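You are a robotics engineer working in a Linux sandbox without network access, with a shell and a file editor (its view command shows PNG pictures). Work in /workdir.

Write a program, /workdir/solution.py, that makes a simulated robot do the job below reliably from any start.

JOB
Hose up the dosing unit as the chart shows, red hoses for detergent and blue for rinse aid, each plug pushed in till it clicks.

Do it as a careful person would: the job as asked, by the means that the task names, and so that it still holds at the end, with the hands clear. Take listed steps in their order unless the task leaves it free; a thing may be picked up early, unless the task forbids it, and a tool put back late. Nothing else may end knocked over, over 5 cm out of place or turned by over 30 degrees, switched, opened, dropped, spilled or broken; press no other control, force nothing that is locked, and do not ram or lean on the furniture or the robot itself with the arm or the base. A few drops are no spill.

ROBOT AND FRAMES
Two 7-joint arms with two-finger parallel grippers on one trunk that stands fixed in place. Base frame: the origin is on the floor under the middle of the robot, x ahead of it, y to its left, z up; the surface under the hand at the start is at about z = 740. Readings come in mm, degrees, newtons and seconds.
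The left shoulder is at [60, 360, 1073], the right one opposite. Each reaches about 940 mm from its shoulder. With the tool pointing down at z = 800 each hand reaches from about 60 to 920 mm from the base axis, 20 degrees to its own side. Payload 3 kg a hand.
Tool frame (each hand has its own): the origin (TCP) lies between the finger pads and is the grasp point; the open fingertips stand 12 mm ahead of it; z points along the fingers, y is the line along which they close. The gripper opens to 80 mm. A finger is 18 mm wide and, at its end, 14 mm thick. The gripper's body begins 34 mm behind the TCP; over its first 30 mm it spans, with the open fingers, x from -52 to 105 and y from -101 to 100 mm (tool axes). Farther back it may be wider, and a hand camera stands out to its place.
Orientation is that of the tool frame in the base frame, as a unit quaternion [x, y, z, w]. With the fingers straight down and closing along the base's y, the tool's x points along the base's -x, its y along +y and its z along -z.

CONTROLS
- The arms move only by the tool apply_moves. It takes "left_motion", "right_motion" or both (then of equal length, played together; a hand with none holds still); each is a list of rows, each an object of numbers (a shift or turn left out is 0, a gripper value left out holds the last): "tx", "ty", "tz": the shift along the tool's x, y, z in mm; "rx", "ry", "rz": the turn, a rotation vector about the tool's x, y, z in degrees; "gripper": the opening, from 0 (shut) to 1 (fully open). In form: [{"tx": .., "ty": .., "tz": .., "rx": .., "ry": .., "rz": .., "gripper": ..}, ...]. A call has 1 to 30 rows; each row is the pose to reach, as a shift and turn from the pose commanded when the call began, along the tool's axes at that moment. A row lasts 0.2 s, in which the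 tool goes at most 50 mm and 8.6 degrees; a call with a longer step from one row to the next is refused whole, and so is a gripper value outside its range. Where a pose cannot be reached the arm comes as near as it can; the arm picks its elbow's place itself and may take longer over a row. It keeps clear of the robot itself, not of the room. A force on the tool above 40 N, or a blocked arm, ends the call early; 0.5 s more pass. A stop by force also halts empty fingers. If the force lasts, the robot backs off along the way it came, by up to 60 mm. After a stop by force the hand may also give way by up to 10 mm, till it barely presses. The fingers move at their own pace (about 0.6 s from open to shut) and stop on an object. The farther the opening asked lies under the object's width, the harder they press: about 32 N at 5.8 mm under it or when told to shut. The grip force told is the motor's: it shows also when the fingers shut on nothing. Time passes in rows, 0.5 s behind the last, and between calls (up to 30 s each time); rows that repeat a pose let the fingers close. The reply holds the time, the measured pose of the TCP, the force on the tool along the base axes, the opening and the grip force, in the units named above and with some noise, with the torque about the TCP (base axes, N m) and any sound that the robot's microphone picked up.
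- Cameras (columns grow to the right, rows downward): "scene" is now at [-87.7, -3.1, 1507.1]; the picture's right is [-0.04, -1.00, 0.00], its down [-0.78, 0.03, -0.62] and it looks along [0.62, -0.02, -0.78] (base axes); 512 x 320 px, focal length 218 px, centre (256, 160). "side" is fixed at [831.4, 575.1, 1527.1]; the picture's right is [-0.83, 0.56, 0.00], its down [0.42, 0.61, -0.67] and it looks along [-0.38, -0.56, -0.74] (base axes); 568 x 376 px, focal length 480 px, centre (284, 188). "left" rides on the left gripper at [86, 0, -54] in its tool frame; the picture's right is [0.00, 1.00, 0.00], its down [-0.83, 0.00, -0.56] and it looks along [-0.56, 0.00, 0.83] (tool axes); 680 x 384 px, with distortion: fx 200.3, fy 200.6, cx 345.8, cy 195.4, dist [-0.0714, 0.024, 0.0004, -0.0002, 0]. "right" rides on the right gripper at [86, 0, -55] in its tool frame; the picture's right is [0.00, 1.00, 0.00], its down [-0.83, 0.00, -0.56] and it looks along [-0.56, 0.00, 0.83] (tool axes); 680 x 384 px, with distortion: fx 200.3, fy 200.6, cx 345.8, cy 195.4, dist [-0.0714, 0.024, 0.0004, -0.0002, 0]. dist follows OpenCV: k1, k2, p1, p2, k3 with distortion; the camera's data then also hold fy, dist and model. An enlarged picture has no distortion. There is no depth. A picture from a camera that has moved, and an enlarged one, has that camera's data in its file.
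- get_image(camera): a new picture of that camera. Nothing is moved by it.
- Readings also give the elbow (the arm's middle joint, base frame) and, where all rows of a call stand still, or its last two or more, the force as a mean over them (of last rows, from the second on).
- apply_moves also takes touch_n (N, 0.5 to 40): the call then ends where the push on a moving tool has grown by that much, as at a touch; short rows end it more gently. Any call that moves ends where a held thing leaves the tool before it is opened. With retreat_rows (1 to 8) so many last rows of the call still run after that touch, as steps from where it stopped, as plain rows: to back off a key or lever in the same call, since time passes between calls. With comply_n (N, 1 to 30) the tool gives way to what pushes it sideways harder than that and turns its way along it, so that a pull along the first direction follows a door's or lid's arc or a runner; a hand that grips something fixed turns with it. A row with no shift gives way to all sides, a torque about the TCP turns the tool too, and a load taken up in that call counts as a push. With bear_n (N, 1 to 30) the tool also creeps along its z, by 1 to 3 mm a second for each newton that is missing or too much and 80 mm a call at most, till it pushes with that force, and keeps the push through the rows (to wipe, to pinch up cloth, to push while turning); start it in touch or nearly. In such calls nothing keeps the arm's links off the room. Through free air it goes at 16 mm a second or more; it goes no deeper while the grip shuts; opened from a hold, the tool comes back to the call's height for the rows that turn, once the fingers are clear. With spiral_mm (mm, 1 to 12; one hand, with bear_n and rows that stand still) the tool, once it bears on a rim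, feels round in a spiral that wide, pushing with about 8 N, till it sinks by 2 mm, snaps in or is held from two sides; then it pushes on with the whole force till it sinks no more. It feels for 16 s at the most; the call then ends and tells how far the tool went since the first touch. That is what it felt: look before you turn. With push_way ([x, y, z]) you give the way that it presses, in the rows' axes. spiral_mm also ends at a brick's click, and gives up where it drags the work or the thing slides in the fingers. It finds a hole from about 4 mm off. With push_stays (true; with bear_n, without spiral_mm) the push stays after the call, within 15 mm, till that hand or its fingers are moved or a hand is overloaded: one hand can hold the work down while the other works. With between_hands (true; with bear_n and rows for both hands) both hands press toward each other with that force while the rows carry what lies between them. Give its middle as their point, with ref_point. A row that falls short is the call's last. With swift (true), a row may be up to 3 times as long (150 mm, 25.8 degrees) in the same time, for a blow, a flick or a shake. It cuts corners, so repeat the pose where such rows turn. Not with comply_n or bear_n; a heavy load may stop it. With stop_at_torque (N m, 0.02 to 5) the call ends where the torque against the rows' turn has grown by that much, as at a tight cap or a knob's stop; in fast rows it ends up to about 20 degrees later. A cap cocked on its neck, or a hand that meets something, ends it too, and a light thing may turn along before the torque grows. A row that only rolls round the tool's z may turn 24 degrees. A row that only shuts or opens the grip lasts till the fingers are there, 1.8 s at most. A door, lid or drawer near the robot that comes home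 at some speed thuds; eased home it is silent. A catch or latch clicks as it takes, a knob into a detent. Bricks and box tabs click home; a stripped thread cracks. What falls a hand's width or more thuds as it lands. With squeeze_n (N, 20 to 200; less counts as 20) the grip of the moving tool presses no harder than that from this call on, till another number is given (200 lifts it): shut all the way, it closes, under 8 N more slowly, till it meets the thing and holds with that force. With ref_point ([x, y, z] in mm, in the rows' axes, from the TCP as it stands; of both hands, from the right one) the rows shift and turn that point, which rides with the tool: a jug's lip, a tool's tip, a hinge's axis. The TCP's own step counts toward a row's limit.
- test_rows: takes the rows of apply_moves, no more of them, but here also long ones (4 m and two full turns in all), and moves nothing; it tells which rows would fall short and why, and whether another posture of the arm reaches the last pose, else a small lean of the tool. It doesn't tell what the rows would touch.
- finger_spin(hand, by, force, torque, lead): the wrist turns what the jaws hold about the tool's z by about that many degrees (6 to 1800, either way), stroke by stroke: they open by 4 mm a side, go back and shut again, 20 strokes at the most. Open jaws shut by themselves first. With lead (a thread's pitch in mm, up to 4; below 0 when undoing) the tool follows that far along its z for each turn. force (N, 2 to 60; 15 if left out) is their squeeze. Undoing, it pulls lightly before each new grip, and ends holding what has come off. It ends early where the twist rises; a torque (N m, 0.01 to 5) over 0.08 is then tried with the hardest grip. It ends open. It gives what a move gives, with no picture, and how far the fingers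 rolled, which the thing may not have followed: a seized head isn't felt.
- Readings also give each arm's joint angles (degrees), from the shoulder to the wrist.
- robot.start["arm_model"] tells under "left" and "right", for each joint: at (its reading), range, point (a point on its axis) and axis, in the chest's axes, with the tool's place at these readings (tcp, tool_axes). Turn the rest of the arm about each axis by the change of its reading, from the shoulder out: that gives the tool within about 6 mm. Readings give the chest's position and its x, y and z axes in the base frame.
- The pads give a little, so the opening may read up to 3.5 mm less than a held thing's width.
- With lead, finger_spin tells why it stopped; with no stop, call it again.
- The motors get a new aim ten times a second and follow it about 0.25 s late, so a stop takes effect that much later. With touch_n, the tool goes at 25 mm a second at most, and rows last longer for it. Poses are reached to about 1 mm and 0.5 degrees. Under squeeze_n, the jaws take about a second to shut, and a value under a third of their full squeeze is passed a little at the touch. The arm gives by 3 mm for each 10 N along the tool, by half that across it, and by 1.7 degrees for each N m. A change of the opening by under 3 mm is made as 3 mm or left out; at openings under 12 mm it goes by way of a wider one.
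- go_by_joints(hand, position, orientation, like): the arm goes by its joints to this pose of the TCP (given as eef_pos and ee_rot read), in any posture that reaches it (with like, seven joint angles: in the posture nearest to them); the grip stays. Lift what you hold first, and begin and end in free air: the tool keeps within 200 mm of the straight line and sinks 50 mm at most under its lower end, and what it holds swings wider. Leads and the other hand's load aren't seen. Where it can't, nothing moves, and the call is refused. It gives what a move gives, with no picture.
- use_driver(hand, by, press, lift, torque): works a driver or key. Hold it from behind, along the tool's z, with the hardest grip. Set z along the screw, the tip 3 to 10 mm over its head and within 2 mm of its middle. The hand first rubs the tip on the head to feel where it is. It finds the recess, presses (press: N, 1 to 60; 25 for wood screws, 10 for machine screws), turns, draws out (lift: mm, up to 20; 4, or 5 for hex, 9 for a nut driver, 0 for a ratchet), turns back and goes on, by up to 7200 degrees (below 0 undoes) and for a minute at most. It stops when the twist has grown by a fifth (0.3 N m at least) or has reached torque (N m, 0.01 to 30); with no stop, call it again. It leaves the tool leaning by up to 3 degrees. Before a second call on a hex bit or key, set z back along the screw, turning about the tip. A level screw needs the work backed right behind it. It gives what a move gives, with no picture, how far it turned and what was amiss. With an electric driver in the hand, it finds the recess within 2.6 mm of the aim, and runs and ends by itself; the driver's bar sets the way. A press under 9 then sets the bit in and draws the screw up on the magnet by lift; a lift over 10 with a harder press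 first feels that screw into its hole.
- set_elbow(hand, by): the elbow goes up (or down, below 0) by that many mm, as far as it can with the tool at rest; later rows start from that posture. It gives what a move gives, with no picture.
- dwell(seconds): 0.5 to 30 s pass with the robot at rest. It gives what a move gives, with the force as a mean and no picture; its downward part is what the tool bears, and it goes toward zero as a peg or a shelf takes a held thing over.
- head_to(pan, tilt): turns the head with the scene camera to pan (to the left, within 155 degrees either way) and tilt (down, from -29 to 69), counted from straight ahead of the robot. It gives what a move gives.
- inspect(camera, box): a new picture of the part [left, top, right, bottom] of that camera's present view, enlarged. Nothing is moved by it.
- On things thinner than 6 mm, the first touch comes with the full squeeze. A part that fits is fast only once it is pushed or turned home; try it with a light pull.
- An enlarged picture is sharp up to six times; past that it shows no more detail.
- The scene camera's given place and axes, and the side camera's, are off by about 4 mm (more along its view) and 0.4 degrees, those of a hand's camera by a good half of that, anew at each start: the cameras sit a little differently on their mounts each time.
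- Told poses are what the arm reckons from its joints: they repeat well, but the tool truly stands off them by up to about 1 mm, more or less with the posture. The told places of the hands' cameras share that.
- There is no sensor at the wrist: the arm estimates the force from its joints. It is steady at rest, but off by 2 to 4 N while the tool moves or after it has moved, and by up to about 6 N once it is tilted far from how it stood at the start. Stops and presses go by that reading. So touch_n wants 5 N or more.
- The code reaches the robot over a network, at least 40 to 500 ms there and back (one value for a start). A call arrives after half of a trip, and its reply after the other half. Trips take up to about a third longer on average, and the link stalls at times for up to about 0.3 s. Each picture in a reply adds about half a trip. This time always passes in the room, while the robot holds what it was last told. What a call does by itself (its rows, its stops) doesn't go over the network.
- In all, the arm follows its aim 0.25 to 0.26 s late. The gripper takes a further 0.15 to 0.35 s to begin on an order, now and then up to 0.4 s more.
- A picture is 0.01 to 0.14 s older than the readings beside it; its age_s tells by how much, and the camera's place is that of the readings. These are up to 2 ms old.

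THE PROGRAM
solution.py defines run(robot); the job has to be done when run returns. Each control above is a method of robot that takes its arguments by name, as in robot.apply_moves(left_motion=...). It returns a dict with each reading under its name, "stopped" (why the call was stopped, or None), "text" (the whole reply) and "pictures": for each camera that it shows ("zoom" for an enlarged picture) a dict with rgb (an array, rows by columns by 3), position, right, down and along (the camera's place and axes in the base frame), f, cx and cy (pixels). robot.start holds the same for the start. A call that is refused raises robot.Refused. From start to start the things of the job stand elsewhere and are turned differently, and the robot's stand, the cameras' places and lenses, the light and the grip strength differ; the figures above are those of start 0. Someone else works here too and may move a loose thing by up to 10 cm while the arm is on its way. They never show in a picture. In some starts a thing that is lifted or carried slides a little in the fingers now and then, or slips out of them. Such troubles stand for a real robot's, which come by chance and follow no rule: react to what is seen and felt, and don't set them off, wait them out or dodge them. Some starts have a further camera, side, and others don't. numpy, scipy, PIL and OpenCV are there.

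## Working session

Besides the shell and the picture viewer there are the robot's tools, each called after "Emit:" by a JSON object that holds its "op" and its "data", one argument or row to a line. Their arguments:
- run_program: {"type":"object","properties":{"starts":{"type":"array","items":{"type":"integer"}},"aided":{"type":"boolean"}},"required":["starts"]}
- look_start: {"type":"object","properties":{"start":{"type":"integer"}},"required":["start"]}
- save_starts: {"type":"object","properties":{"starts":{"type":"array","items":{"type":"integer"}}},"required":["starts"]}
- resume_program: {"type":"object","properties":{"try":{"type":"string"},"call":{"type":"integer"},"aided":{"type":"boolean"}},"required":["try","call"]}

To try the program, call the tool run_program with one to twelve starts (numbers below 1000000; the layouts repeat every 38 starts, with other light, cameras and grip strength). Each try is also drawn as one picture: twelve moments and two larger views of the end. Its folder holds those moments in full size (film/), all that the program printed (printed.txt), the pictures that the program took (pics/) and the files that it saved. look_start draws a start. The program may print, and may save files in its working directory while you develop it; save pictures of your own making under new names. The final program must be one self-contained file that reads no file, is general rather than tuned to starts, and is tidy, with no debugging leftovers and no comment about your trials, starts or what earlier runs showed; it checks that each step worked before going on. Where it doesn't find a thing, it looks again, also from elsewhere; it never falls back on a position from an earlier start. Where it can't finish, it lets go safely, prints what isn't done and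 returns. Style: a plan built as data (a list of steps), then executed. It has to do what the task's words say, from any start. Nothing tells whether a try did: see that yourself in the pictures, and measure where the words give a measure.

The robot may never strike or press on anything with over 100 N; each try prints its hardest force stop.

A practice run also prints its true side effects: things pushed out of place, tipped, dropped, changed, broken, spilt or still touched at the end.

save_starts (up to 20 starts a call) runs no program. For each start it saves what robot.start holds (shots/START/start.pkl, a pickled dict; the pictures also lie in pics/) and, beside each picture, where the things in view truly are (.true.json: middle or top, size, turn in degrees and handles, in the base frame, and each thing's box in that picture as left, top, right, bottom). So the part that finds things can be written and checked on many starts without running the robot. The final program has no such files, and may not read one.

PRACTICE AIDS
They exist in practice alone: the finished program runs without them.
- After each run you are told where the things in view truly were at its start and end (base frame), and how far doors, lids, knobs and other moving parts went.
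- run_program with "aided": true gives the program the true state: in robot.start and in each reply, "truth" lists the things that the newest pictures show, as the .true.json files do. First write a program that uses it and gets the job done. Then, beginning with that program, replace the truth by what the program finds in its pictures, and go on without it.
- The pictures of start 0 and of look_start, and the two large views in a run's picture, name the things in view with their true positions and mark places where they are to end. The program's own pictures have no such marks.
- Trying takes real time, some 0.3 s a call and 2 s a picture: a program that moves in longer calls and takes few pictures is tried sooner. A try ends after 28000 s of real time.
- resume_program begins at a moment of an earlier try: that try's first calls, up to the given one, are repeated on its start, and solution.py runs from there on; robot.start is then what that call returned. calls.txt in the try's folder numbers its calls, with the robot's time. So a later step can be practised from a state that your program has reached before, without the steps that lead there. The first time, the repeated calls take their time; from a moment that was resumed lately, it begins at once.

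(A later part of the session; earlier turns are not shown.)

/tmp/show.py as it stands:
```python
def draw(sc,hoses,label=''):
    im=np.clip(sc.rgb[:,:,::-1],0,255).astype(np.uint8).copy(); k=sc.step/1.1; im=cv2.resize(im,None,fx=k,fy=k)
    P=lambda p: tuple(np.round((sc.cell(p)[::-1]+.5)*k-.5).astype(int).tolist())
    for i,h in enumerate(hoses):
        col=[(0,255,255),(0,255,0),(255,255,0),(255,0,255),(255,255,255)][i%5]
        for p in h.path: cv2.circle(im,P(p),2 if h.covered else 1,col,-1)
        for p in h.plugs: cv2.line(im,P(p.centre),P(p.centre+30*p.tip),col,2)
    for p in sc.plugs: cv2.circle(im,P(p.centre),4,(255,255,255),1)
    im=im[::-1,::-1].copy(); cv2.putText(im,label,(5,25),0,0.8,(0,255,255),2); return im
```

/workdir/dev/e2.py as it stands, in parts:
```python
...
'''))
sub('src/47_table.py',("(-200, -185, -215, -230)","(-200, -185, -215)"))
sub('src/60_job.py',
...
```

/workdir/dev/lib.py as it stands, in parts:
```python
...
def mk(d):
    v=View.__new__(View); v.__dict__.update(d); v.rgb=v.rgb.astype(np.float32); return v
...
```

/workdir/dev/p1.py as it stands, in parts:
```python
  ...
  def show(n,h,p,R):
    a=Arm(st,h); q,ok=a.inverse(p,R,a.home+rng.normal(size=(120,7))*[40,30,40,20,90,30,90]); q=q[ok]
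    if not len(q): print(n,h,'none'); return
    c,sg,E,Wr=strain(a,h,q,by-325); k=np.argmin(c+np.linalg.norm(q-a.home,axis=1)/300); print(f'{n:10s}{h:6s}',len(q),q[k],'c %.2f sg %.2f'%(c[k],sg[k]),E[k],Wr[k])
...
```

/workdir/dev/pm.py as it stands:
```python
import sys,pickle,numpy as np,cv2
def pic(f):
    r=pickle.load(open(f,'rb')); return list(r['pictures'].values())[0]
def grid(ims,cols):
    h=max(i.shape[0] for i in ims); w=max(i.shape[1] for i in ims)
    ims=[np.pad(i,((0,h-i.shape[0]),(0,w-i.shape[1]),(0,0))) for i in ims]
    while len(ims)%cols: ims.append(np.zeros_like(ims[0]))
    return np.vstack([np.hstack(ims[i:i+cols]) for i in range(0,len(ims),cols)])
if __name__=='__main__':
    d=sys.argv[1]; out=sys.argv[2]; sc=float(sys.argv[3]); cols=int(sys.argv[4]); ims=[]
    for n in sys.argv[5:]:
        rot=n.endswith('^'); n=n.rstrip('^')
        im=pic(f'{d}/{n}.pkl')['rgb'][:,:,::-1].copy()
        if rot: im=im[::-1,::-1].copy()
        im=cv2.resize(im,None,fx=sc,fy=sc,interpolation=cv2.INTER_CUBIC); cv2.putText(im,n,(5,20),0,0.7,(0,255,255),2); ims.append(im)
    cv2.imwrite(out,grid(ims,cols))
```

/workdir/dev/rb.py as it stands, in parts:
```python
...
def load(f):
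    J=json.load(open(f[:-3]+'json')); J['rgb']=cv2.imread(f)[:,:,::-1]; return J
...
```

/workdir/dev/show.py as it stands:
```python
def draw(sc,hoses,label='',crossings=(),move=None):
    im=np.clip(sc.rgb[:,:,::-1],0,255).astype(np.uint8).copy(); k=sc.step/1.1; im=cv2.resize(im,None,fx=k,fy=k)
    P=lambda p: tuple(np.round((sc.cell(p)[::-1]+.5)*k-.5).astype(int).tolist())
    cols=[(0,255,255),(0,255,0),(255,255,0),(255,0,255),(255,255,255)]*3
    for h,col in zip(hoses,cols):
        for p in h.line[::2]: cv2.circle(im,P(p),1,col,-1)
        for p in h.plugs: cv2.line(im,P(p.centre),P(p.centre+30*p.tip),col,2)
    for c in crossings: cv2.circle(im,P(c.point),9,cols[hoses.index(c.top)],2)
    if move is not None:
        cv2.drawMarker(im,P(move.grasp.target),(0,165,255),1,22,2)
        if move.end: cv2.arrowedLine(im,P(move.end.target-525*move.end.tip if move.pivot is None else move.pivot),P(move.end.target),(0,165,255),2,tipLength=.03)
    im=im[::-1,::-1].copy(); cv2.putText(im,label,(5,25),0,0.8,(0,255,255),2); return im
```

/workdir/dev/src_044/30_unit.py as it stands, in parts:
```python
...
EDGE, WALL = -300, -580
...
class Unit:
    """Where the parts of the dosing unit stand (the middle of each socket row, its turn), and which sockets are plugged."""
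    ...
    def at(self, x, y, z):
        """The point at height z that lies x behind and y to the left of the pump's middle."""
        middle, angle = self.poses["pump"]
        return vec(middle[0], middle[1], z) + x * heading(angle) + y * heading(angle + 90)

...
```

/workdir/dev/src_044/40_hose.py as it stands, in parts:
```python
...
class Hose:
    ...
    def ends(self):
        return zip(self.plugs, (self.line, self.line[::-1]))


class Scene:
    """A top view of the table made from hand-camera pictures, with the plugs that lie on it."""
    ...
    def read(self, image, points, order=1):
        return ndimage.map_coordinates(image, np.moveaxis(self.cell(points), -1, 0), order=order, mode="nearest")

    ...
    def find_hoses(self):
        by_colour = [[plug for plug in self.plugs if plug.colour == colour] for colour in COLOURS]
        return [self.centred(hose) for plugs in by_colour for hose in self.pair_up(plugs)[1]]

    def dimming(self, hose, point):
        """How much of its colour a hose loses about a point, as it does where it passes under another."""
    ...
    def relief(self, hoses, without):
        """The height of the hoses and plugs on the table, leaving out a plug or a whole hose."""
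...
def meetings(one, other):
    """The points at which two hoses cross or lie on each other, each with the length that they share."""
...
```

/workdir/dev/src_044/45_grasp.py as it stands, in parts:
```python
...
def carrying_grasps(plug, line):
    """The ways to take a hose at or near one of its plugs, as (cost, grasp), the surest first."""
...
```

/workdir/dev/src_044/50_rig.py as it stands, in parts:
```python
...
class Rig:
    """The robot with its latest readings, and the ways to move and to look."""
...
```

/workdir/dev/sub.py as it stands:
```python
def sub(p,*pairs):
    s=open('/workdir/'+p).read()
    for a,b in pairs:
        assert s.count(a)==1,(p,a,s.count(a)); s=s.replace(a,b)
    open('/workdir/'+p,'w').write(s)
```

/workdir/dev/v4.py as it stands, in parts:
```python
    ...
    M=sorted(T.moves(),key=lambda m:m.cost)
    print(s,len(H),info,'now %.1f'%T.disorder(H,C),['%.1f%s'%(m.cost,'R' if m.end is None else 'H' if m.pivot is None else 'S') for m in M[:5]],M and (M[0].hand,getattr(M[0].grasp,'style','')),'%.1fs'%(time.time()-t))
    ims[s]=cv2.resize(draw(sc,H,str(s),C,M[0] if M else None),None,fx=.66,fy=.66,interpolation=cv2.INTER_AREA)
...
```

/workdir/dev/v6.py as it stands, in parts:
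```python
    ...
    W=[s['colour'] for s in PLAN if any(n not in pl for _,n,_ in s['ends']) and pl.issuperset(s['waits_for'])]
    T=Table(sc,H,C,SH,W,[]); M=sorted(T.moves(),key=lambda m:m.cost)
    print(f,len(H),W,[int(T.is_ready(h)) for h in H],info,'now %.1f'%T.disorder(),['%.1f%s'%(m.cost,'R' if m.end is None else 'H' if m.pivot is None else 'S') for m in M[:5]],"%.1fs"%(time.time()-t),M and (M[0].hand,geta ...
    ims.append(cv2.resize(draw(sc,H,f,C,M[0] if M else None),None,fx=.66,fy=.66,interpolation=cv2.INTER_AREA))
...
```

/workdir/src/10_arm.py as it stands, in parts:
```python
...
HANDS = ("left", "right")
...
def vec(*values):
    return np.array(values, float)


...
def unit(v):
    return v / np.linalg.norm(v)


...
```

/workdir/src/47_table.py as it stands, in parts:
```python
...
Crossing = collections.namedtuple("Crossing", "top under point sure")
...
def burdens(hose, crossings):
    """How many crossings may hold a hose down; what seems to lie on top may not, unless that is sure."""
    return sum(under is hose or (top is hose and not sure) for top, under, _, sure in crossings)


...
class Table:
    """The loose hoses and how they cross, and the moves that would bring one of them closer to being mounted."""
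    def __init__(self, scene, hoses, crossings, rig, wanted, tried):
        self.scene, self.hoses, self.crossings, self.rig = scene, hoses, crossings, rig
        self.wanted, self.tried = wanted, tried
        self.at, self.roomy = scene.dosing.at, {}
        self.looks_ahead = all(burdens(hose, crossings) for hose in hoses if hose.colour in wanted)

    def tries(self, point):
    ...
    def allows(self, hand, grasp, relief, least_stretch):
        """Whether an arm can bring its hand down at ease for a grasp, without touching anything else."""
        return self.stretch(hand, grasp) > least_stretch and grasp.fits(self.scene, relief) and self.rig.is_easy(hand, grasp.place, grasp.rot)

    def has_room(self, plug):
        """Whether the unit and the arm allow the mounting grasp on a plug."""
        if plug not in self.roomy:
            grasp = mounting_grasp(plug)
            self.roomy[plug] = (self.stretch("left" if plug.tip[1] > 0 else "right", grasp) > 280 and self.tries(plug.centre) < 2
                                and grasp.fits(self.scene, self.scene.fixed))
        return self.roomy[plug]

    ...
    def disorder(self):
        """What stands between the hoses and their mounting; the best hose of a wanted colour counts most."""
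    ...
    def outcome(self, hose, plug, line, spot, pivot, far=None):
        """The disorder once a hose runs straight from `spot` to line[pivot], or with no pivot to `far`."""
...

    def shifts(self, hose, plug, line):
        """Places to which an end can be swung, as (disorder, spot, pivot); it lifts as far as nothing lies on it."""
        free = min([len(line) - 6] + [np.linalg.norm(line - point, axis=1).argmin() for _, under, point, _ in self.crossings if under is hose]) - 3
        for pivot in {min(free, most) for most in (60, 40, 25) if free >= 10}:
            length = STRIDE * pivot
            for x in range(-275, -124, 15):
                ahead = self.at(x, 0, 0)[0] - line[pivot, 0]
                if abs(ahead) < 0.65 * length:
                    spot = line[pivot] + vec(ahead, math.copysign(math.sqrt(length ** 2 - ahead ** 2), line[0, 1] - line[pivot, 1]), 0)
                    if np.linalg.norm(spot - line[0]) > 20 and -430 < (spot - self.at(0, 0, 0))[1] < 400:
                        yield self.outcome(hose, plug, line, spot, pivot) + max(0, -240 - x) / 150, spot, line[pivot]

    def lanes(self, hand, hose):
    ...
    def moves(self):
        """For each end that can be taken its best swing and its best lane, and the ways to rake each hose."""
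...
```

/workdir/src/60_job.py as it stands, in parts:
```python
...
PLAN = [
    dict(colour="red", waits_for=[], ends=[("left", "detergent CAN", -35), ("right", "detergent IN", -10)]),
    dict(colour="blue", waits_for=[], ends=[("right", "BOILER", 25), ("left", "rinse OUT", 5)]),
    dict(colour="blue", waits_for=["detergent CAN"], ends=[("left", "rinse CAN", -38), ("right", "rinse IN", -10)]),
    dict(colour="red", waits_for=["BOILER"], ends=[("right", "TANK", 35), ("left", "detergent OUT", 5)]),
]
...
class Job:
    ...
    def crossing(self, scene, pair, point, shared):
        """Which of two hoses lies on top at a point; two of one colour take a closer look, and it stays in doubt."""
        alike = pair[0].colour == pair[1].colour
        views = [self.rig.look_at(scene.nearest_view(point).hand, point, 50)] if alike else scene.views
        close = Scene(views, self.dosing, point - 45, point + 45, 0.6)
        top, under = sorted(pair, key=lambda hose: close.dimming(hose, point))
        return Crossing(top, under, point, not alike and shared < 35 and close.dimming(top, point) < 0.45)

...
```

View /workdir/view/a.png

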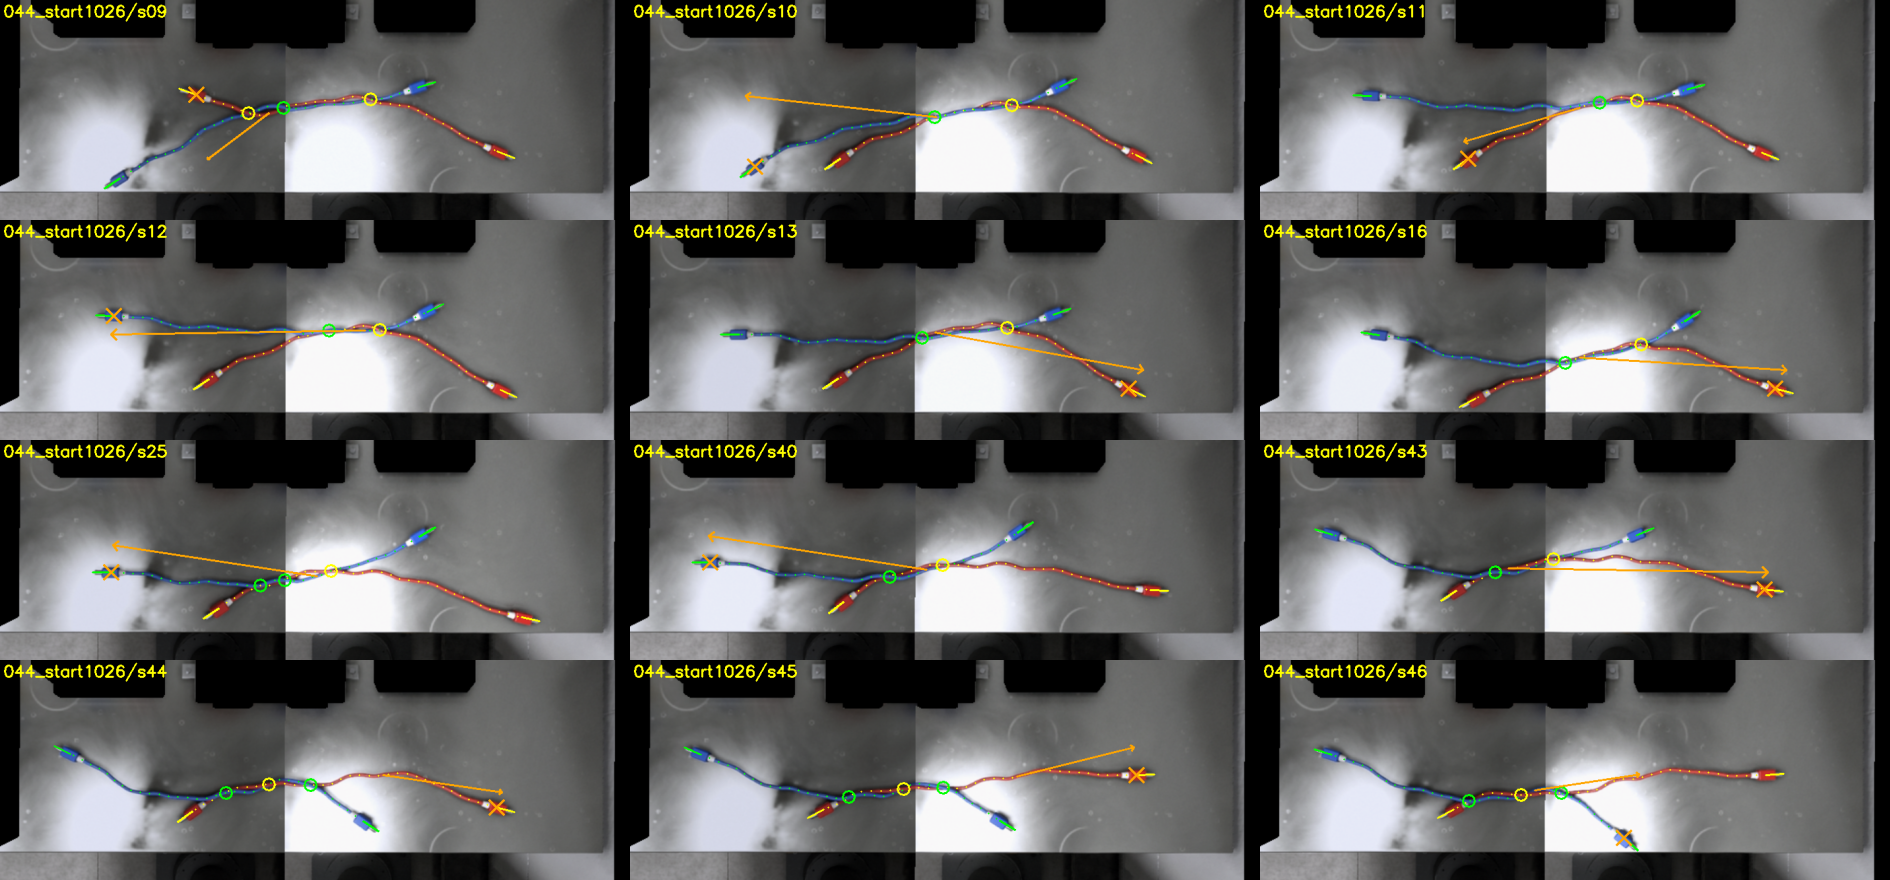

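```bash
cd /workdir && for f in dev/x1.py dev/x2.py dev/x3.py dev/x4.py dev/x7.py dev/hook.py dev/lib.py; do echo "--- $f"; cat $f | head -50; done; sed -n 1,90p src/40_hose.py; head -5 runs/044_start1026/calls.txt; wc -l runs/044_start1026/calls.txt; cat dev/rb.py
```

```text
--- dev/x1.py
_cg=Job.check_grip
def _cg2(s,hand,name):
    try: g=_cg(s,hand,name)
    except Trouble:
        _save('shift'+hand,s.rig.call('inspect',camera=hand,box=GRIP_BOX)['pictures']['zoom']['rgb']); LOG('   grip bad',_mg[0]); raise
    LOG('   grip',hand,g); return g
Job.check_grip=_cg2
_mg=[0]; _m=measure_grip
def measure_grip(*a): _mg[0]=_m(*a); return _mg[0]
_r=Job.recover
def _rec(s): _side(s,"trouble"); return _r(s)
Job.recover=_rec
_lc=Job.look_closely
def _lc2(s,hand,grasp):
    try: return _lc(s,hand,grasp)
    except Trouble:
        v=s.rig.look_at(hand,grasp.target,60); _save('close',v.rgb); pickle.dump((dict(v.__dict__),s.dosing.poses,grasp.target,grasp.tip,grasp.colour),open('c%02d.pkl'%_n[0],'wb')); raise
Job.look_closely=_lc2
_oh=Job.overhangs
def _oh2(s,hand,colour):
    la=s.rig.look_at; keep=[]
    s.rig.look_at=lambda *a:(keep.append(la(*a)),keep[0])[1]
    try: r=_oh(s,hand,colour)
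    finally: del s.rig.look_at
    v=keep[0]; im=v.rgb.copy()
    for x in (EDGE-15,EDGE+3): cv2.polylines(im,[v.pixel(np.array([s.dosing.at(x,y,HOSE_Z) for y in(-450,400)])).astype(np.int32)],False,(0,255,0))
    _save('edge%d'%r,im); LOG('   overhangs',r)
    if r: _ev.append('o')
    return r
Job.overhangs=_oh2
--- dev/x2.py

def run(robot):
    job=Job(robot); job.locate_unit(); job.survey(0); rig=job.rig; out=[]
    T=job.table
    for hose in T.hoses:
        for plug in hose.plugs:
            hand='left' if plug.tip[1]>0 else 'right'
            if abs(plug.tip[1])<0.7 or not T.has_room(plug) or not mounting_grasp(plug).fits(T.scene,T.scene.relief(plug)): continue
            if sum(o[0]==hand for o in out)>=12: continue
            try:
                job.park(OTHER[hand]); g=job.come_down(hand,mounting_grasp(plug))
                for slant,behind,rise in((43,10,0),(35,10,1),(27,8,2),(19,10,2),(43,6,2),(49,12,2),(55,10,3),(61,8,4)):
                    k=Grasp(g.colour,g.target,g.tip,17,slant,behind=behind,rise=rise)
                    if slant>50 and not k.fits(T.scene,T.scene.relief(plug)): continue
                    rig.glide({hand:(rig.pose(hand)[0]+4*Z,rig.pose(hand)[1])}); rig.glide({hand:(k.place+4*Z,k.rot)}); rig.glide({hand:(k.place,k.rot)},step=3)
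                    p=rig.call('inspect',camera=hand,box=[265,195,425,335])['pictures']['zoom']
                    out.append((hand,p,rig.pose(hand),rig.mounts[hand],g.colour,g.target,g.tip))
                job.lift(hand); rig.grip(hand,80)
            except Trouble as t: print(t); job.lift(hand)
    pickle.dump(out,open('cal.pkl','wb')); print(len(out))
--- dev/x3.py

def run(robot):
    job=Job(robot); job.locate_unit()
    for hand,slant in(('left',43),('right',43)):
      try:
        job.survey(0); T=job.table
        hoses=[h for h in T.hoses if len(h.plugs)==2 and not any(c.under is h for c in T.crossings)]
        hose=min(hoses,key=lambda h:h.line[:,0].mean()); plug=max(hose.plugs,key=lambda p:SIDE[hand]*p.centre[1])
        job.hose,job.move=hose,None; job.park(OTHER[hand])
        job.take(hand,mounting_grasp(plug)); job.lift(hand); print(job.check_grip(hand,'TANK'))
        job.put_down()
      except Trouble as t: print(t)
    job.work(); print(''.join(_ev))
--- dev/x4.py
def _work(s):
    for k in range(3):
        s.survey(0)
        M=[m for m in s.table.moves() if m.end is None and m.grasp.width==PLUG_WIDTH]
        if k==2 or not M: break
        m=max(M,key=lambda m:m.grasp.target[0]-m.cost*20); print('drag',m.hand,(m.grasp.target-s.dosing.at(0,0,0)).round(),m.grasp.style)
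        s.rearrange(m)
    return True
Job.work=_work
--- dev/x7.py
def run(robot):
    Rig.lens=lambda s,h,p:(vec(86,0,-54.5),np.array([[0,1,0],[-.83,0,-.56],[-.56,0,.83]]),200.3,vec(345.8,195.4))
    robot.start['pictures'].update(left=None,right=None)
    job=Job(robot); rig=job.rig
    job.dosing=Unit({'pump':(vec(548.3,20.6,825.1),.05),'cans':(vec(549.7,285.7,862.8),.07),'block':(vec(558.6,-234.5,785),.03)})
    rig.mounts={'left':vec(-.5,-.9,-1,.1,-.1,0),'right':vec(-2.1,1.5,1.9,.1,-.2,-.1)}; rig.wall=job.dosing.at(0,WALL,0)[1]
    job.dosing.plugged={'detergent CAN','detergent IN'}; t=robot.start['time']
    if t>390: job.dosing.plugged|={'BOILER','rinse OUT'}
    try:
        if t<209: job.leave_loop('right',job.loop_foot(PLAN[0]))
        elif 390<t<396: job.leave_loop('left',job.loop_foot(PLAN[1]))
        else: job.recover()
    except Trouble as e: print('first',e); job.recover()
    _side(job,'after')
    print(job.work(),''.join(_ev))
for _k in('leave_loop','unhook'): _wrap(Job,_k)
--- dev/hook.py


# ---- dev instrumentation
import pickle, traceback
np.set_printoptions(precision=1,suppress=True,linewidth=200)
_log=open('log.txt','w'); _n=[0]; _calls=[0]
def LOG(*a): print(*a,file=_log,flush=True)
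def _save(name,rgb,flip=False):
    _n[0]+=1; im=np.clip(rgb[:,:,::-1],0,255).astype(np.uint8)
    cv2.imwrite('d%02d_%s.jpg'%(_n[0],name.replace(' ','_')),im[::-1,::-1] if flip else im)
_call=Rig.call
def _logged(s,control,**k):
    _calls[0]+=1
    try: r=_call(s,control,**k)
    except s.robot.Refused as e: LOG('  #%d REFUSED'%_calls[0],control,str(e)[:200]); raise
    if control in('inspect','get_image'): return r
    hs=[h for h in HANDS if h+'_motion' in k or k.get('hand')==h]
    LOG('  #%d %.0fs'%(_calls[0],r['time']),control[:5],*['%s %s q%s g%.1f F%s'%(h[0],s.pose(h)[0],s.joints(h).astype(int),s.gap(h),vec(*r[h+'_force']).astype(int)) for h in hs],[x for x in k if x in('touch_n','bear_n')] or '',(r['stopped'] or '')[:110],*[l for l in r['text'].split('\n') if 'heard' in l or 'since' in l or 'short' in l])
    return r
Rig.call=_logged
def _wrap(cls,name,before=None,after=None):
    f=getattr(cls,name)
    def g(s,*a,**k):
        LOG(name,*[x if isinstance(x,(str,int,float)) else (x.target,x.tip,x.width,x.style) if isinstance(x,Grasp) else x.target if isinstance(x,Rake) else x if isinstance(x,dict) else '' for x in a])
        if before: before(s,*a)
        r=f(s,*a,**k)
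        if after: after(s,r,*a)
        return r
    setattr(cls,name,g)
def _side(s,name):
    if 'side' in s.rig.robot.start['pictures']:
        c=s.rig.robot.start['pictures']['side']; Q=(s.dosing.at(-90,0,850)-c['position']); u=c['cx']+c['f']*(Q@c['right'])/(Q@c['along']); v=c['cy']+c['f']*(Q@c['down'])/(Q@c['along'])
        l=int(np.clip(u-200,0,568-400)); t=int(np.clip(v-135,0,376-265))
        _save(name,s.rig.call('inspect',camera='side',box=[l,t,l+400,t+265])['pictures']['zoom']['rgb'])
    else: _save(name,s.rig.call('inspect',camera='scene',box=[130,50,400,219])['pictures']['zoom']['rgb'])
def _surveyed(s,r,*a):
    T=s.table; sc=T.scene; H=T.hoses; _n[0]+=1; s._k=_n[0]; cv2.imwrite('d%02d_top.jpg'%_n[0],draw(sc,H,'',T.crossings))
    pickle.dump(([dict(v.__dict__,rgb=np.clip(v.rgb,0,255).astype(np.uint8)) for v in sc.views],s.dosing.poses,s.dosing.plugged),open('s%02d.pkl'%_n[0],'wb'))
    LOG('   hoses',[(h.colour,sum(c.under is h for c in T.crossings),[(p.centre-s.dosing.at(0,0,0))[:2].round().tolist()+[round(p.angle)] for p in h.plugs]) for h in H])
def _moved(s,m):
    T=s.table; cv2.imwrite('d%02d_top.jpg'%s._k,draw(T.scene,T.hoses,'R' if m.end is None else 'H' if m.pivot is None else 'S',T.crossings,m)); _ev.append('R' if m.end is None else 'H' if m.pivot is None else 'S')
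_ev=[]
_wrap(Job,'survey',after=_surveyed)
_wrap(Job,'rearrange',before=_moved)
_wrap(Job,'locate_unit',after=lambda s,r:LOG({k:(v[0],round(v[1],2)) for k,v in s.dosing.poses.items()},s.rig.mounts))
_wrap(Job,'look_closely',after=lambda s,r,h,g:LOG('   corrected',r.target-g.target,r.tip))
_wrap(Job,'connect',before=lambda s,st,h:_ev.append(str(PLAN.index(st))))
_wrap(Job,'recover',before=lambda s:_ev.append('!'))
_wrap(Job,'unplug',before=lambda s,*a:_ev.append('u'))
for _k in('take','hang','swing_over','plug_in','let_go','park','rake_out','advance','leave_loop'): _wrap(Job,_k)
--- dev/lib.py
import sys,pickle,glob,time; sys.path.insert(0,'/workdir/dev')
for f in sorted(glob.glob('/workdir/src/*.py')): exec(compile(open(f).read(),f,'exec'))
from pm import grid
np.set_printoptions(precision=1,suppress=True,linewidth=200)
def mk(d):
    v=View.__new__(View); v.__dict__.update(d); v.rgb=v.rgb.astype(np.float32); return v
def bgr(v): return np.clip(v[::-1,::-1,::-1],0,255).astype(np.uint8).copy()
COLOURS = ("red", "blue")
HOSE_LENGTH = 480
PLUG_Z, HOSE_Z = TABLE + 8.5, TABLE + 3
COLLAR_END, NOSE_END = 24, 26
STRIDE = 8


class Plug:
    """A plug that lies on the table: the middle of its body, and the way its nose points."""

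    def __init__(self, colour, x, y, angle):
        self.colour, self.centre, self.angle = colour, vec(x, y, PLUG_Z), angle
        self.tip, self.across = heading(angle), heading(angle + 90)

    def outline(self, points, eye):
        """Signed distance of points from the body's outline as it is seen from `eye`."""
        ray = (self.centre - eye) / (self.centre[2] - eye[2])
        offset = points - self.centre
        offset = (offset - offset[..., 2:] * ray)[..., :2]
        edges = np.array([21 * self.tip[:2], 12 * self.across[:2], 12 * ray[:2] + 1e-6])
        normals = edges[:, ::-1] * (1, -1) / np.linalg.norm(edges, axis=1, keepdims=True)
        return (np.abs(offset @ normals.T) - np.abs(normals @ edges.T).sum(1) / 2).max(-1) - 2.5


class Hose:
    """A traced hose: its plugs that were found, and its line from the first of them, in even strides."""

    def __init__(self, plugs, path):
        self.colour, self.plugs = plugs[0].colour, plugs
        points = np.vstack([plugs[0].centre, path] + [plug.centre for plug in plugs[1:]])
        self.line = resample(points * (1, 1, 0) + (0, 0, HOSE_Z), STRIDE)
        noses = [(plug.centre + NOSE_END * plug.tip) * (1, 1, 0) + (0, 0, HOSE_Z) for plug in plugs]
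        self.whole = np.vstack([noses[0], self.line] + noses[1:])

    def distance(self, points):
        """How far points are from the hose, as seen from above."""
        return cKDTree(resample(self.whole, 1)[:, :2]).query(points[..., :2])[0]

    def ends(self):
        return zip(self.plugs, (self.line, self.line[::-1]))


class Scene:
    """A top view of the table made from hand-camera pictures, with the plugs that lie on it."""

    def __init__(self, views, dosing, low, high, step):
        self.views, self.dosing, self.step = views, dosing, step
        self.grid = level_grid(low, high, TABLE + 4, step)
        self.rgb = np.zeros(self.grid.shape, np.float32)
        nearest = np.full(self.grid.shape[:2], np.inf)
        for view in views:
            rgb, inside = view.sample(self.grid)
            distance = np.where(inside & ~self.hidden_from(view), np.linalg.norm(self.grid - view.place, axis=2), np.inf)
            self.rgb[distance < nearest] = rgb[distance < nearest]
            nearest = np.minimum(nearest, distance)
        self.unseen = np.isinf(nearest)
        self.fixed = np.full(self.unseen.shape, TABLE, np.float32)
        for corners in sorted(dosing.solids(), key=lambda corners: corners[0, 2]):
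            self.fill(self.fixed, corners, corners[0, 2] + 4)
        self.fixed = ndimage.maximum_filter(self.fixed, 2 * round(4 / step) + 1)
        self.tints = {colour: tint(self.rgb, colour) for colour in COLOURS}
        self.plugs = [plug for colour in COLOURS for plug in self.find_plugs(colour)]

    def cell(self, points):
        return (points[..., :2] - self.grid[0, 0, :2]) / self.step

    def read(self, image, points, order=1):
        return ndimage.map_coordinates(image, np.moveaxis(self.cell(points), -1, 0), order=order, mode="nearest")

    def fill(self, image, points, value):
        outline = cv2.convexHull(np.round(self.cell(points)[:, ::-1]).astype(np.int32))
        return cv2.fillConvexPoly(image, outline, value)

    def hidden_from(self, view):
        mask = np.zeros(self.grid.shape[:2], np.uint8)
        for corners in self.dosing.solids():
            rays = corners - view.place
            depth = np.maximum(-rays[:, 2:], 20)
            self.fill(mask, view.place + rays * (view.place[2] - TABLE - 4) / depth, 1)
        return ndimage.binary_dilation(mask, iterations=round(1.5 / self.step))

    def nearest_view(self, point):
        return min(self.views, key=lambda view: np.linalg.norm(view.place - point))

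    def find_plugs(self, colour):
        mask = ndimage.binary_closing(self.tints[colour] > 0.5)
        depth = ndimage.gaussian_filter(ndimage.distance_transform_edt(mask) * self.step, 2 / self.step)
        peaks = (depth == ndimage.maximum_filter(depth, round(12 / self.step))) & (depth > 5)
        plugs = []
        for score, plug in sorted((self.fit_plug(colour, p) for p in self.grid[peaks][:40]), key=lambda f: -f[0]):
1 2.1 s apply_moves
2 2.4 s inspect
3 2.8 s inspect
4 5.7 s apply_moves
5 5.9 s inspect
1636 runs/044_start1026/calls.txt
# rebuild surveys of a final-build run from its pics: python dev/rb.py RUN
exec(open('dev/lib.py').read()); exec(open('dev/show.py').read()); import json
d='runs/'+sys.argv[1]
def load(f):
    J=json.load(open(f[:-3]+'json')); J['rgb']=cv2.imread(f)[:,:,::-1]; return J
fs=sorted(glob.glob(d+'/pics/*_zoom.png'),key=lambda f:int(f.split('/')[-1].split('_')[0]))
calls={int(l.split()[0]):l.split() for l in open(d+'/calls.txt')}
P=[(int(f.split('/')[-1].split('_')[0]),load(f)) for f in fs]
def view(J,hand):
    ax=np.array([J[k] for k in('right','down','along')]); L=np.array([[0,1,0],[-.83,0,-.56],[-.56,0,.83]]); L=np.array([unit(r) for r in L]); return View(J,hand,ax.T@L)
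while (guess:=find_unit([view(P[0][1],'left'),view(P[1][1],'right')])) is None: P=P[2:]; print('missed')
u,mounts=calibrate([view(J,h) for (_,J),h in zip(P[2:14],['left','left','right','right']*3)],guess)
k=0; ims=[]
for (n,a),(m,b) in zip(P[14:],P[15:]):
    if m==n+1 and abs(a['f']-P[0][1]['f'])<.2 and abs(b['f']-P[1][1]['f'])<.2:
        k+=1; vs=[view(a,'left').correct(mounts['left']),view(b,'right').correct(mounts['right'])]
        u.plugged={s for p in PARTS for s in PARTS[p]['sockets'] if not u.looks_empty(s,vs)}
        pickle.dump(([dict(v.__dict__,rgb=np.clip(v.rgb,0,255).astype(np.uint8)) for v in vs],u.poses,u.plugged),open(d+'/s%02d.pkl'%k,'wb'))
        print(k,n,calls.get(n,"??")[1],len(u.plugged),end=' | ')
```

```bash
cd /workdir && mkdir -p dev/src_look && cp src/* dev/src_look/ && cp dev/src_044/10_arm.py dev/src_044/47_table.py src/ && python - <<'P'
exec(open('dev/sub.py').read())
sub('src/47_table.py',
("""        self.at, self.roomy = scene.dosing.at, {}
""","""        self.at, self.roomy = scene.dosing.at, {}
        self.is_twisted = len(tried) > 4 and all(burdens(hose, crossings) for hose in hoses if hose.colour in wanted) and bool(crossings)
"""),
('''    def shifts(self, hose, plug, line):
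''','''    def leeway(self, hose, line, spot):
        """What a swing gains in a twist: as both ends on one side give way, the upper gets room to pass round the lower."""
        side = line[0, 1] - line[-1, 1]
        top, under, point, _ = max(self.crossings, key=lambda crossing: side * crossing.point[1])
        upper, lower = (unit(max(other.whole[[0, -1]], key=lambda end: side * end[1]) - point) for other in (top, under))
        return np.clip(np.sign(upper - lower)[0] * (spot - line[0])[0] * (2 * (hose is under) + (hose is top)) / 140, -0.5, 0.5)

    def shifts(self, hose, plug, line):
'''),
("""                        yield self.outcome(hose, plug, line, spot, pivot) + max(0, -240 - x) / 150, spot, line[pivot]
""","""                        bias = max(0, -240 - x) / 150 - (self.is_twisted and self.leeway(hose, line, spot))
                        yield self.outcome(hose, plug, line, spot, pivot) + bias, spot, line[pivot]
"""))
sub('dev/v6.py',("T=Table(sc,H,C,SH,W,[])","T=Table(sc,H,C,SH,W,[vec(0,0,0)]*8)"),("T.disorder()","T.disorder(H,C)"))
P
python dev/v6.py $(for i in 11 12 13 14 15 16 17 18 19 25 32 40 43 44 45; do echo 044_start1026/s$i; done)
```

```text
044_start1026/s11 2 ['blue', 'red'] [0, 0] ['0.06/2.03', '3.53/0.06'] now 3.5 ['3.2S', '4.0S', '4.5S'] 2.2s ('right', (0, 0, 1, 0, 0, 0))
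044_start1026/s12 2 ['blue', 'red'] [0, 0] ['0.06/1.98', '98.42/0.11'] now 4.1 ['4.6S', '4.8S', '5.2S'] 2.3s ('left', (0, 0, 1, 0, 0, 0))
044_start1026/s13 2 ['blue', 'red'] [0, 0] ['0.02/2.04', '2.19/0.02'] now 3.6 ['4.1S', '4.2S', '5.3S'] 2.4s ('left', (0, 0, 1, 0, 0, 0))
044_start1026/s14 2 ['blue', 'red'] [0, 0] ['0.07/101.18', '2.13/0.06'] now 4.6 ['3.2S', '5.1S', '5.3S', '5.7S'] 2.6s ('right', (0, 0, 1, 0, 0, 0))
044_start1026/s15 2 ['blue', 'red'] [0, 0] ['0.13/2.33', '1.98/0.05'] now 3.4 ['3.1S', '4.0S', '4.4S', '4.5S'] 2.2s ('left', (20, 0, 1, 0, 0, 0))
044_start1026/s16 2 ['blue', 'red'] [0, 0] ['0.06/2.12', '3.16/0.03'] now 3.6 ['3.3S', '4.2S', '4.5S'] 2.0s ('left', (40, 0, 1, 0, 0, 0))
044_start1026/s17 2 ['blue', 'red'] [0, 0] ['2.18/0.06', '0.12/3.50', '0.06/4.56'] now 3.9 ['3.3S', '3.6S', '4.4S', '4.8S'] 2.2s ('right', (0, 0, 1, 0, 0, 0))
044_start1026/s18 2 ['blue', 'red'] [0, 0] ['0.06/98.10', '2.18/0.08'] now 4.7 ['3.1S', '4.5S', '5.4S'] 2.1s ('right', (0, 0, 1, 0, 0, 0))
044_start1026/s19 2 ['blue', 'red'] [0, 0] ['0.06/2.31', '2.10/0.07'] now 3.4 ['3.1S', '4.1S', '4.2S'] 2.0s ('left', (40, 0, 1, 0, 0, 0))
044_start1026/s25 2 ['blue', 'red'] [0, 0] ['2.11/0.05', '2.87/0.02', '0.06/2.01'] now 4.2 ['2.9S', '5.0S', '5.1S'] 2.2s ('left', (20, 0, 1, 0, 0, 0))
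044_start1026/s32 2 ['blue', 'red'] [0, 0] ['0.13/2.11', '2.23/0.10'] now 3.7 ['3.2S', '4.3S', '4.4S', '4.9S'] 2.7s ('left', (20, 0, 1, 0, 0, 0))
044_start1026/s40 2 ['blue', 'red'] [0, 0] ['2.34/0.04', '0.09/2.41'] now 4.2 ['3.2S', '3.5S', '3.8S'] 2.3s ('left', (20, 0, 1, 0, 0, 0))
044_start1026/s43 2 ['blue', 'red'] [0, 0] ['3.19/0.00', '0.03/3.04'] now 5.0 ['3.5S', '3.8S', '4.0S'] 2.0s ('right', (0, 0, 1, 0, 0, 0))
044_start1026/s44 2 ['blue', 'red'] [0, 0] ['2.40/0.04', '0.01/2.46', '3.39/0.02'] now 4.2 ['3.8S', '5.1S', '5.2S'] 2.0s ('right', (0, 0, 1, 0, 0, 0))
044_start1026/s45 2 ['blue', 'red'] [0, 0] ['2.31/0.07', '0.04/2.40', '4.39/0.01'] now 4.2 ['3.7S', '5.2S', '6.2S'] 1.9s ('right', (0, 0, 1, 0, 0, 0))
```

View /workdir/view/a.png

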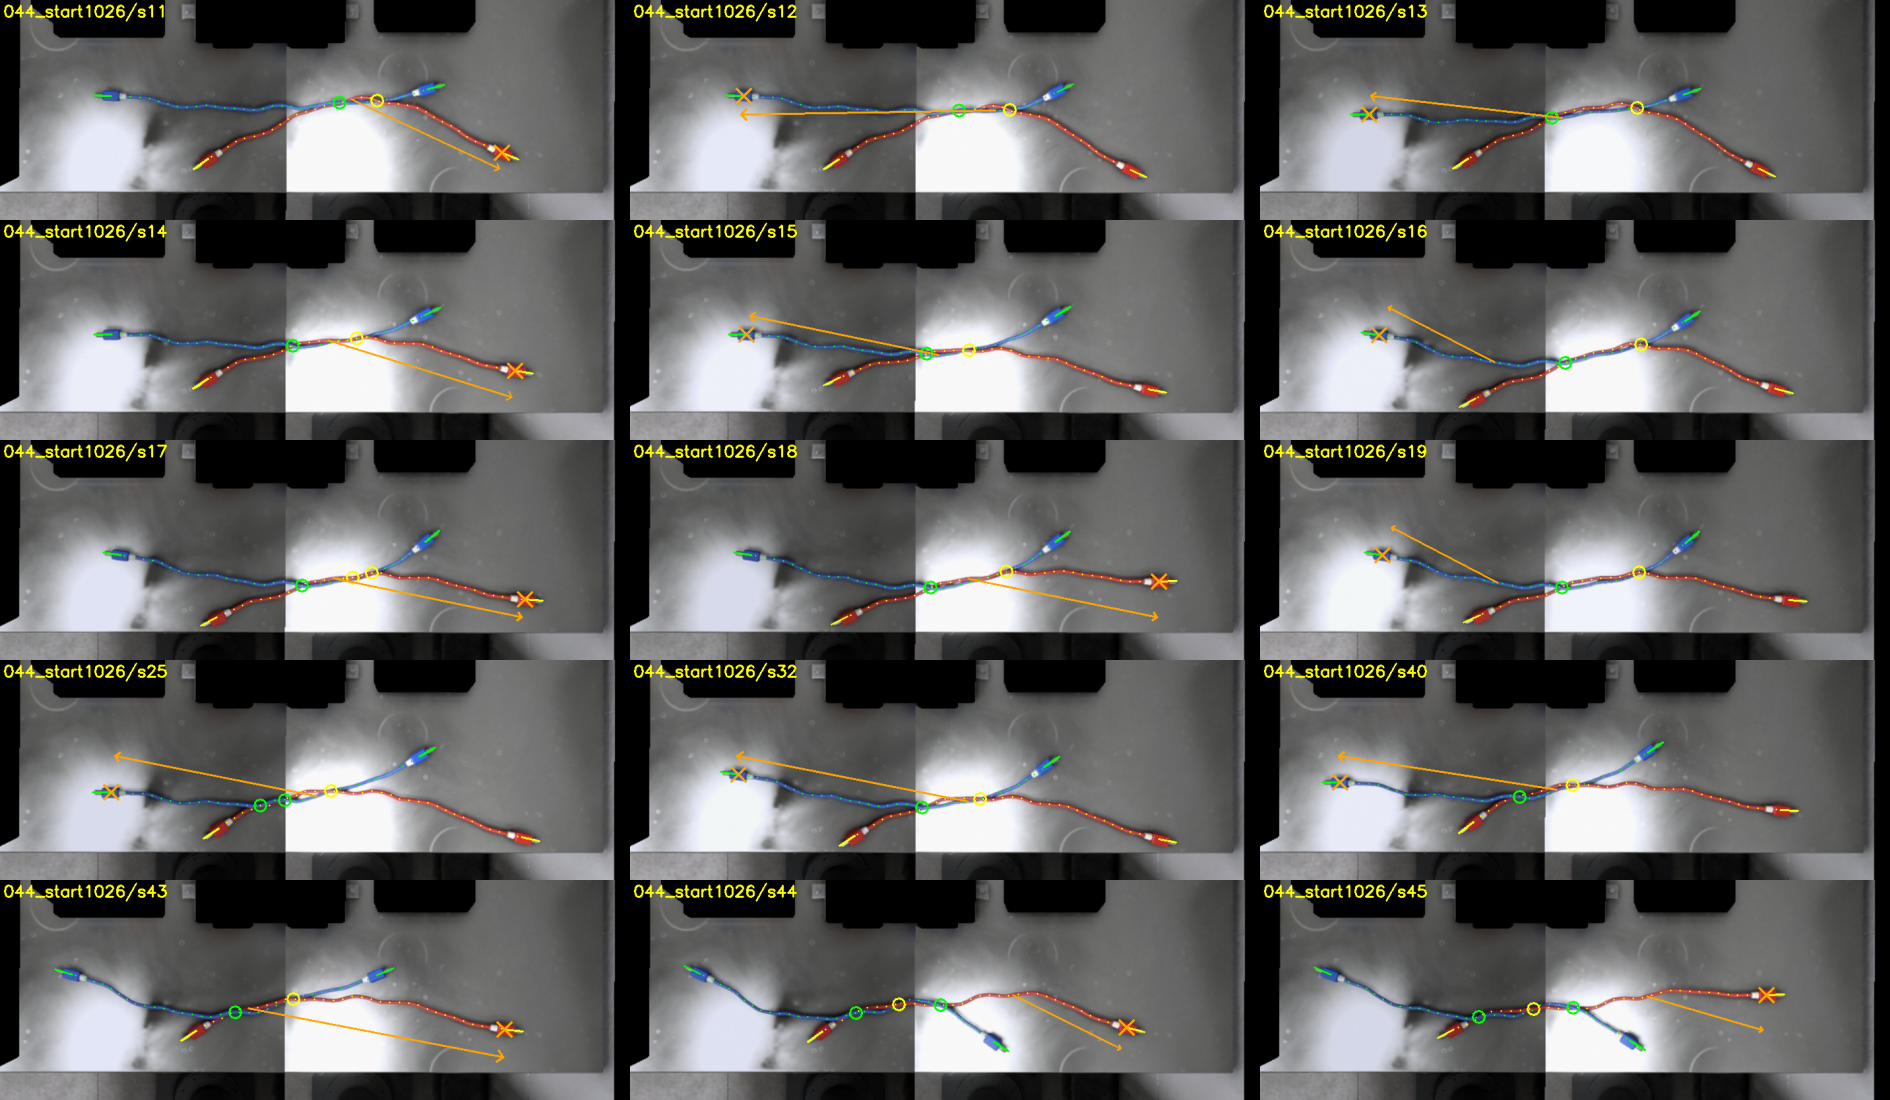

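```bash
cd /workdir && cat > dev/v11.py <<'P'
exec(open('dev/lib.py').read()); exec(open('dev/show.py').read())
st=pickle.load(open('shots/0/start.pkl','rb')); import types; SH=Rig(types.SimpleNamespace(start=st)); ims=[]
for f in sys.argv[1:]:
    vs,po,pl=pickle.load(open('runs/%s.pkl'%f,'rb'))
    vs=[mk(v) for v in vs]; u=Unit(po); u.plugged=pl; SH.wall=u.at(0,WALL,0)[1]; sc=Scene(vs,u,u.at(-345,-600,0),u.at(20,450,0),1.5); H=sc.find_hoses(); t=time.time(); C=[]; info=[]
    for a,b in itertools.combinations(H,2):
        for p,n in meetings(a,b):
            g=Scene(vs,u,p-45,p+45,0.6); da,db=g.dimming(a,p),g.dimming(b,p); C.append(Crossing(*((a,b) if da<db else (b,a)),p,a.colour!=b.colour and n<35 and min(da,db)<.45)); info.append('%.2f/%.2f'%(da,db))
    W=[s['colour'] for s in PLAN if any(n not in pl for _,n,_ in s['ends']) and pl.issuperset(s['waits_for'])]
    T=Table(sc,H,C,SH,W,[vec(0,0,0)]*8); M=sorted(T.moves(),key=lambda m:m.cost); o=u.at(0,0,0)
    print(f,'unit',o,'now %.2f'%T.disorder(H,C),[c.sure for c in C])
    for m in M: print('   %.2f'%m.cost,m.hose.colour,m.hand,(m.grasp.target-o)[:2],m.end and (m.end.target-o)[:2],m.grasp.style)
    for h in H:
        for p,l in h.ends():
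            S=sorted(T.shifts(h,p,l),key=lambda s:s[0]); rel=sc.relief(H,h)
            print('  ',h.colour,(p.centre-o)[:2],'room',T.has_room(p),{k:sum(1 for _ in itertools.islice((w for w in carrying_grasps(p,l) if T.allows(k,w[1],rel,305)),6)) for k in HANDS},['%.2f %s'%(s[0],(s[1]-o)[:2].round()) for s in S[:5]])
P
python dev/v11.py $(for i in 12 13 16 19 32; do echo 044_start1026/s$i; done)
```

```text
044_start1026/s12 unit [647.9  20.6   0. ] now 4.13 [np.True_, False]
   4.64 blue left [-139.5  260.4] [-170.   265.5] (0, 0, 1, 0, 0, 0)
   4.76 red right [-262.8 -383.4] [-245.  -399.4] (0, 0, 1, 0, 0, 0)
   5.20 red left [-244.6  102.7] [-215.   109.4] (0, 0, 1, 0, 0, 0)
   red [-262.8 -383.4] room True {'left': 6, 'right': 6} ['4.06 [-245. -399.]', '4.15 [-230. -404.]', '4.20 [-245. -394.]', '4.32 [-230. -400.]', '4.38 [-215. -407.]']
   red [-244.6  102.7] room True {'left': 6, 'right': 6} ['4.50 [-215.  109.]', '5.17 [-200.  113.]', '5.86 [-185.  115.]', '5.99 [-170.  116.]', '6.79 [-275.   82.]']
   blue [-139.5  260.4] room True {'left': 6, 'right': 6} ['3.94 [-170.  265.]', '4.10 [-185.  265.]', '4.24 [-200.  264.]', '4.36 [-170.  263.]', '4.43 [-170.  265.]']
   blue [-132.6 -261.4] room True {'left': 6, 'right': 6} []
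044_start1026/s13 unit [647.9  20.6   0. ] now 3.60 [np.True_, np.True_]
   4.08 blue left [-170.3  268.7] [-140.   265.2] (0, 0, 1, 0, 0, 0)
   4.19 red right [-260.9 -380.8] [-245.  -401.7] (0, 0, 1, 0, 0, 0)
   5.32 red left [-244.5  103.4] [-200.   111.8] (0, 0, 1, 0, 0, 0)
   red [-260.9 -380.8] room True {'left': 6, 'right': 6} ['3.49 [-245. -402.]', '3.51 [-245. -398.]', '3.59 [-230. -405.]', '3.62 [-230. -402.]', '3.74 [-215. -407.]']
   red [-244.5  103.4] room True {'left': 6, 'right': 6} ['4.62 [-200.  112.]', '4.66 [-215.  109.]', '4.69 [-185.  112.]', '5.22 [-155.  108.]', '5.26 [-260.   90.]']
   blue [-137.2 -255.7] room True {'left': 6, 'right': 6} []
   blue [-170.3  268.7] room True {'left': 6, 'right': 6} ['3.38 [-140.  261.]', '3.38 [-140.  265.]', '3.47 [-140.  268.]', '3.57 [-125.  263.]', '3.57 [-125.  257.]']
044_start1026/s16 unit [647.9  20.6   0. ] now 3.58 [np.True_, np.True_]
   3.35 blue left [-171.   251.5] [-125.   236.7] (40, 0, 1, 0, 0, 0)
   4.18 red right [-260.7 -408.7] [-245.  -425.1] (0, 0, 1, 0, 0, 0)
   4.50 red left [-276.7   91. ] [-155.    75.9] (20, 0, 1, 0, 0, 0)
   red [-260.7 -408.7] room True {'left': 6, 'right': 6} ['3.48 [-245. -425.]', '3.50 [-245. -423.]', '3.58 [-230. -426.]', '3.60 [-230. -424.]', '3.72 [-215. -427.]']
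   red [-276.7   91. ] room True {'left': 6, 'right': 6} ['3.75 [-155.   76.]', '4.53 [-230.   97.]', '4.57 [-245.   96.]', '4.57 [-170.   84.]', '5.00 [-140.   65.]']
   blue [-171.   251.5] room True {'left': 6, 'right': 6} ['3.25 [-125.  237.]', '3.32 [-140.  251.]', '3.36 [-140.  244.]', '3.38 [-140.  260.]', '3.51 [-125.  247.]']
   blue [-148.  -257.9] room True {'left': 6, 'right': 6} []
044_start1026/s19 unit [647.9  20.6   0. ] now 3.36 [np.True_, np.True_]
   3.13 blue left [-171.8  246.5] [-125.   230.9] (40, 0, 1, 0, 0, 0)
   4.09 red right [-246.  -431.4] [-275.  -424.8] (0, 0, 1, 0, 0, 0)
   4.20 red left [-271.2   83.7] [-230.    84.4] (0, 0, 1, 0, 0, 0)
   red [-246.  -431.4] room True {'left': 6, 'right': 6} ['3.39 [-275. -425.]', '3.91 [-155. -429.]', '3.94 [-140. -424.]', '3.98 [-125. -418.]', '4.33 [-125. -427.]']
   red [-271.2   83.7] room True {'left': 6, 'right': 6} ['3.50 [-230.   84.]', '3.54 [-215.   82.]', '3.61 [-245.   84.]', '4.52 [-170.   62.]', '4.94 [-185.   72.]']
   blue [-171.8  246.5] room True {'left': 6, 'right': 6} ['2.99 [-125.  239.]', '3.03 [-125.  231.]', '3.11 [-140.  244.]', '3.14 [-140.  238.]', '3.15 [-140.  251.]']
   blue [-151.6 -258.6] room True {'left': 6, 'right': 6} []
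044_start1026/s32 unit [647.9  20.6   0. ] now 3.71 [np.True_, np.True_]
   3.20 blue left [-170.9  269. ] [-140.   271.1] (20, 0, 1, 0, 0, 0)
   4.26 red left [-273.2   76.4] [-230.   80.] (0, 0, 1, 0, 0, 0)
   4.40 blue right [-158.2 -240.4] [-200.  -247.4] (0, 0, 1, 0, 0, 0)
   4.91 red right [-277.7 -430.8] [-140.  -424.6] (0, 0, 1, 0, 0, 0)
   red [-277.7 -430.8] room True {'left': 6, 'right': 6} ['4.21 [-140. -425.]', '4.21 [-125. -417.]']
   red [-273.2   76.4] room True {'left': 6, 'right': 6} ['3.56 [-230.   80.]', '3.66 [-245.   79.]', '4.92 [-185.   67.]', '5.04 [-200.   74.]', '5.66 [-215.   78.]']
   blue [-170.9  269. ] room True {'left': 6, 'right': 6} ['3.15 [-140.  271.]', '3.16 [-140.  266.]', '3.33 [-125.  261.]', '3.34 [-125.  268.]', '3.38 [-125.  254.]']
   blue [-158.2 -240.4] room True {'left': 6, 'right': 6} ['3.70 [-200. -247.]', '3.76 [-215. -247.]', '3.82 [-185. -246.]', '5.03 [-245. -237.]', '5.05 [-260. -227.]']
```

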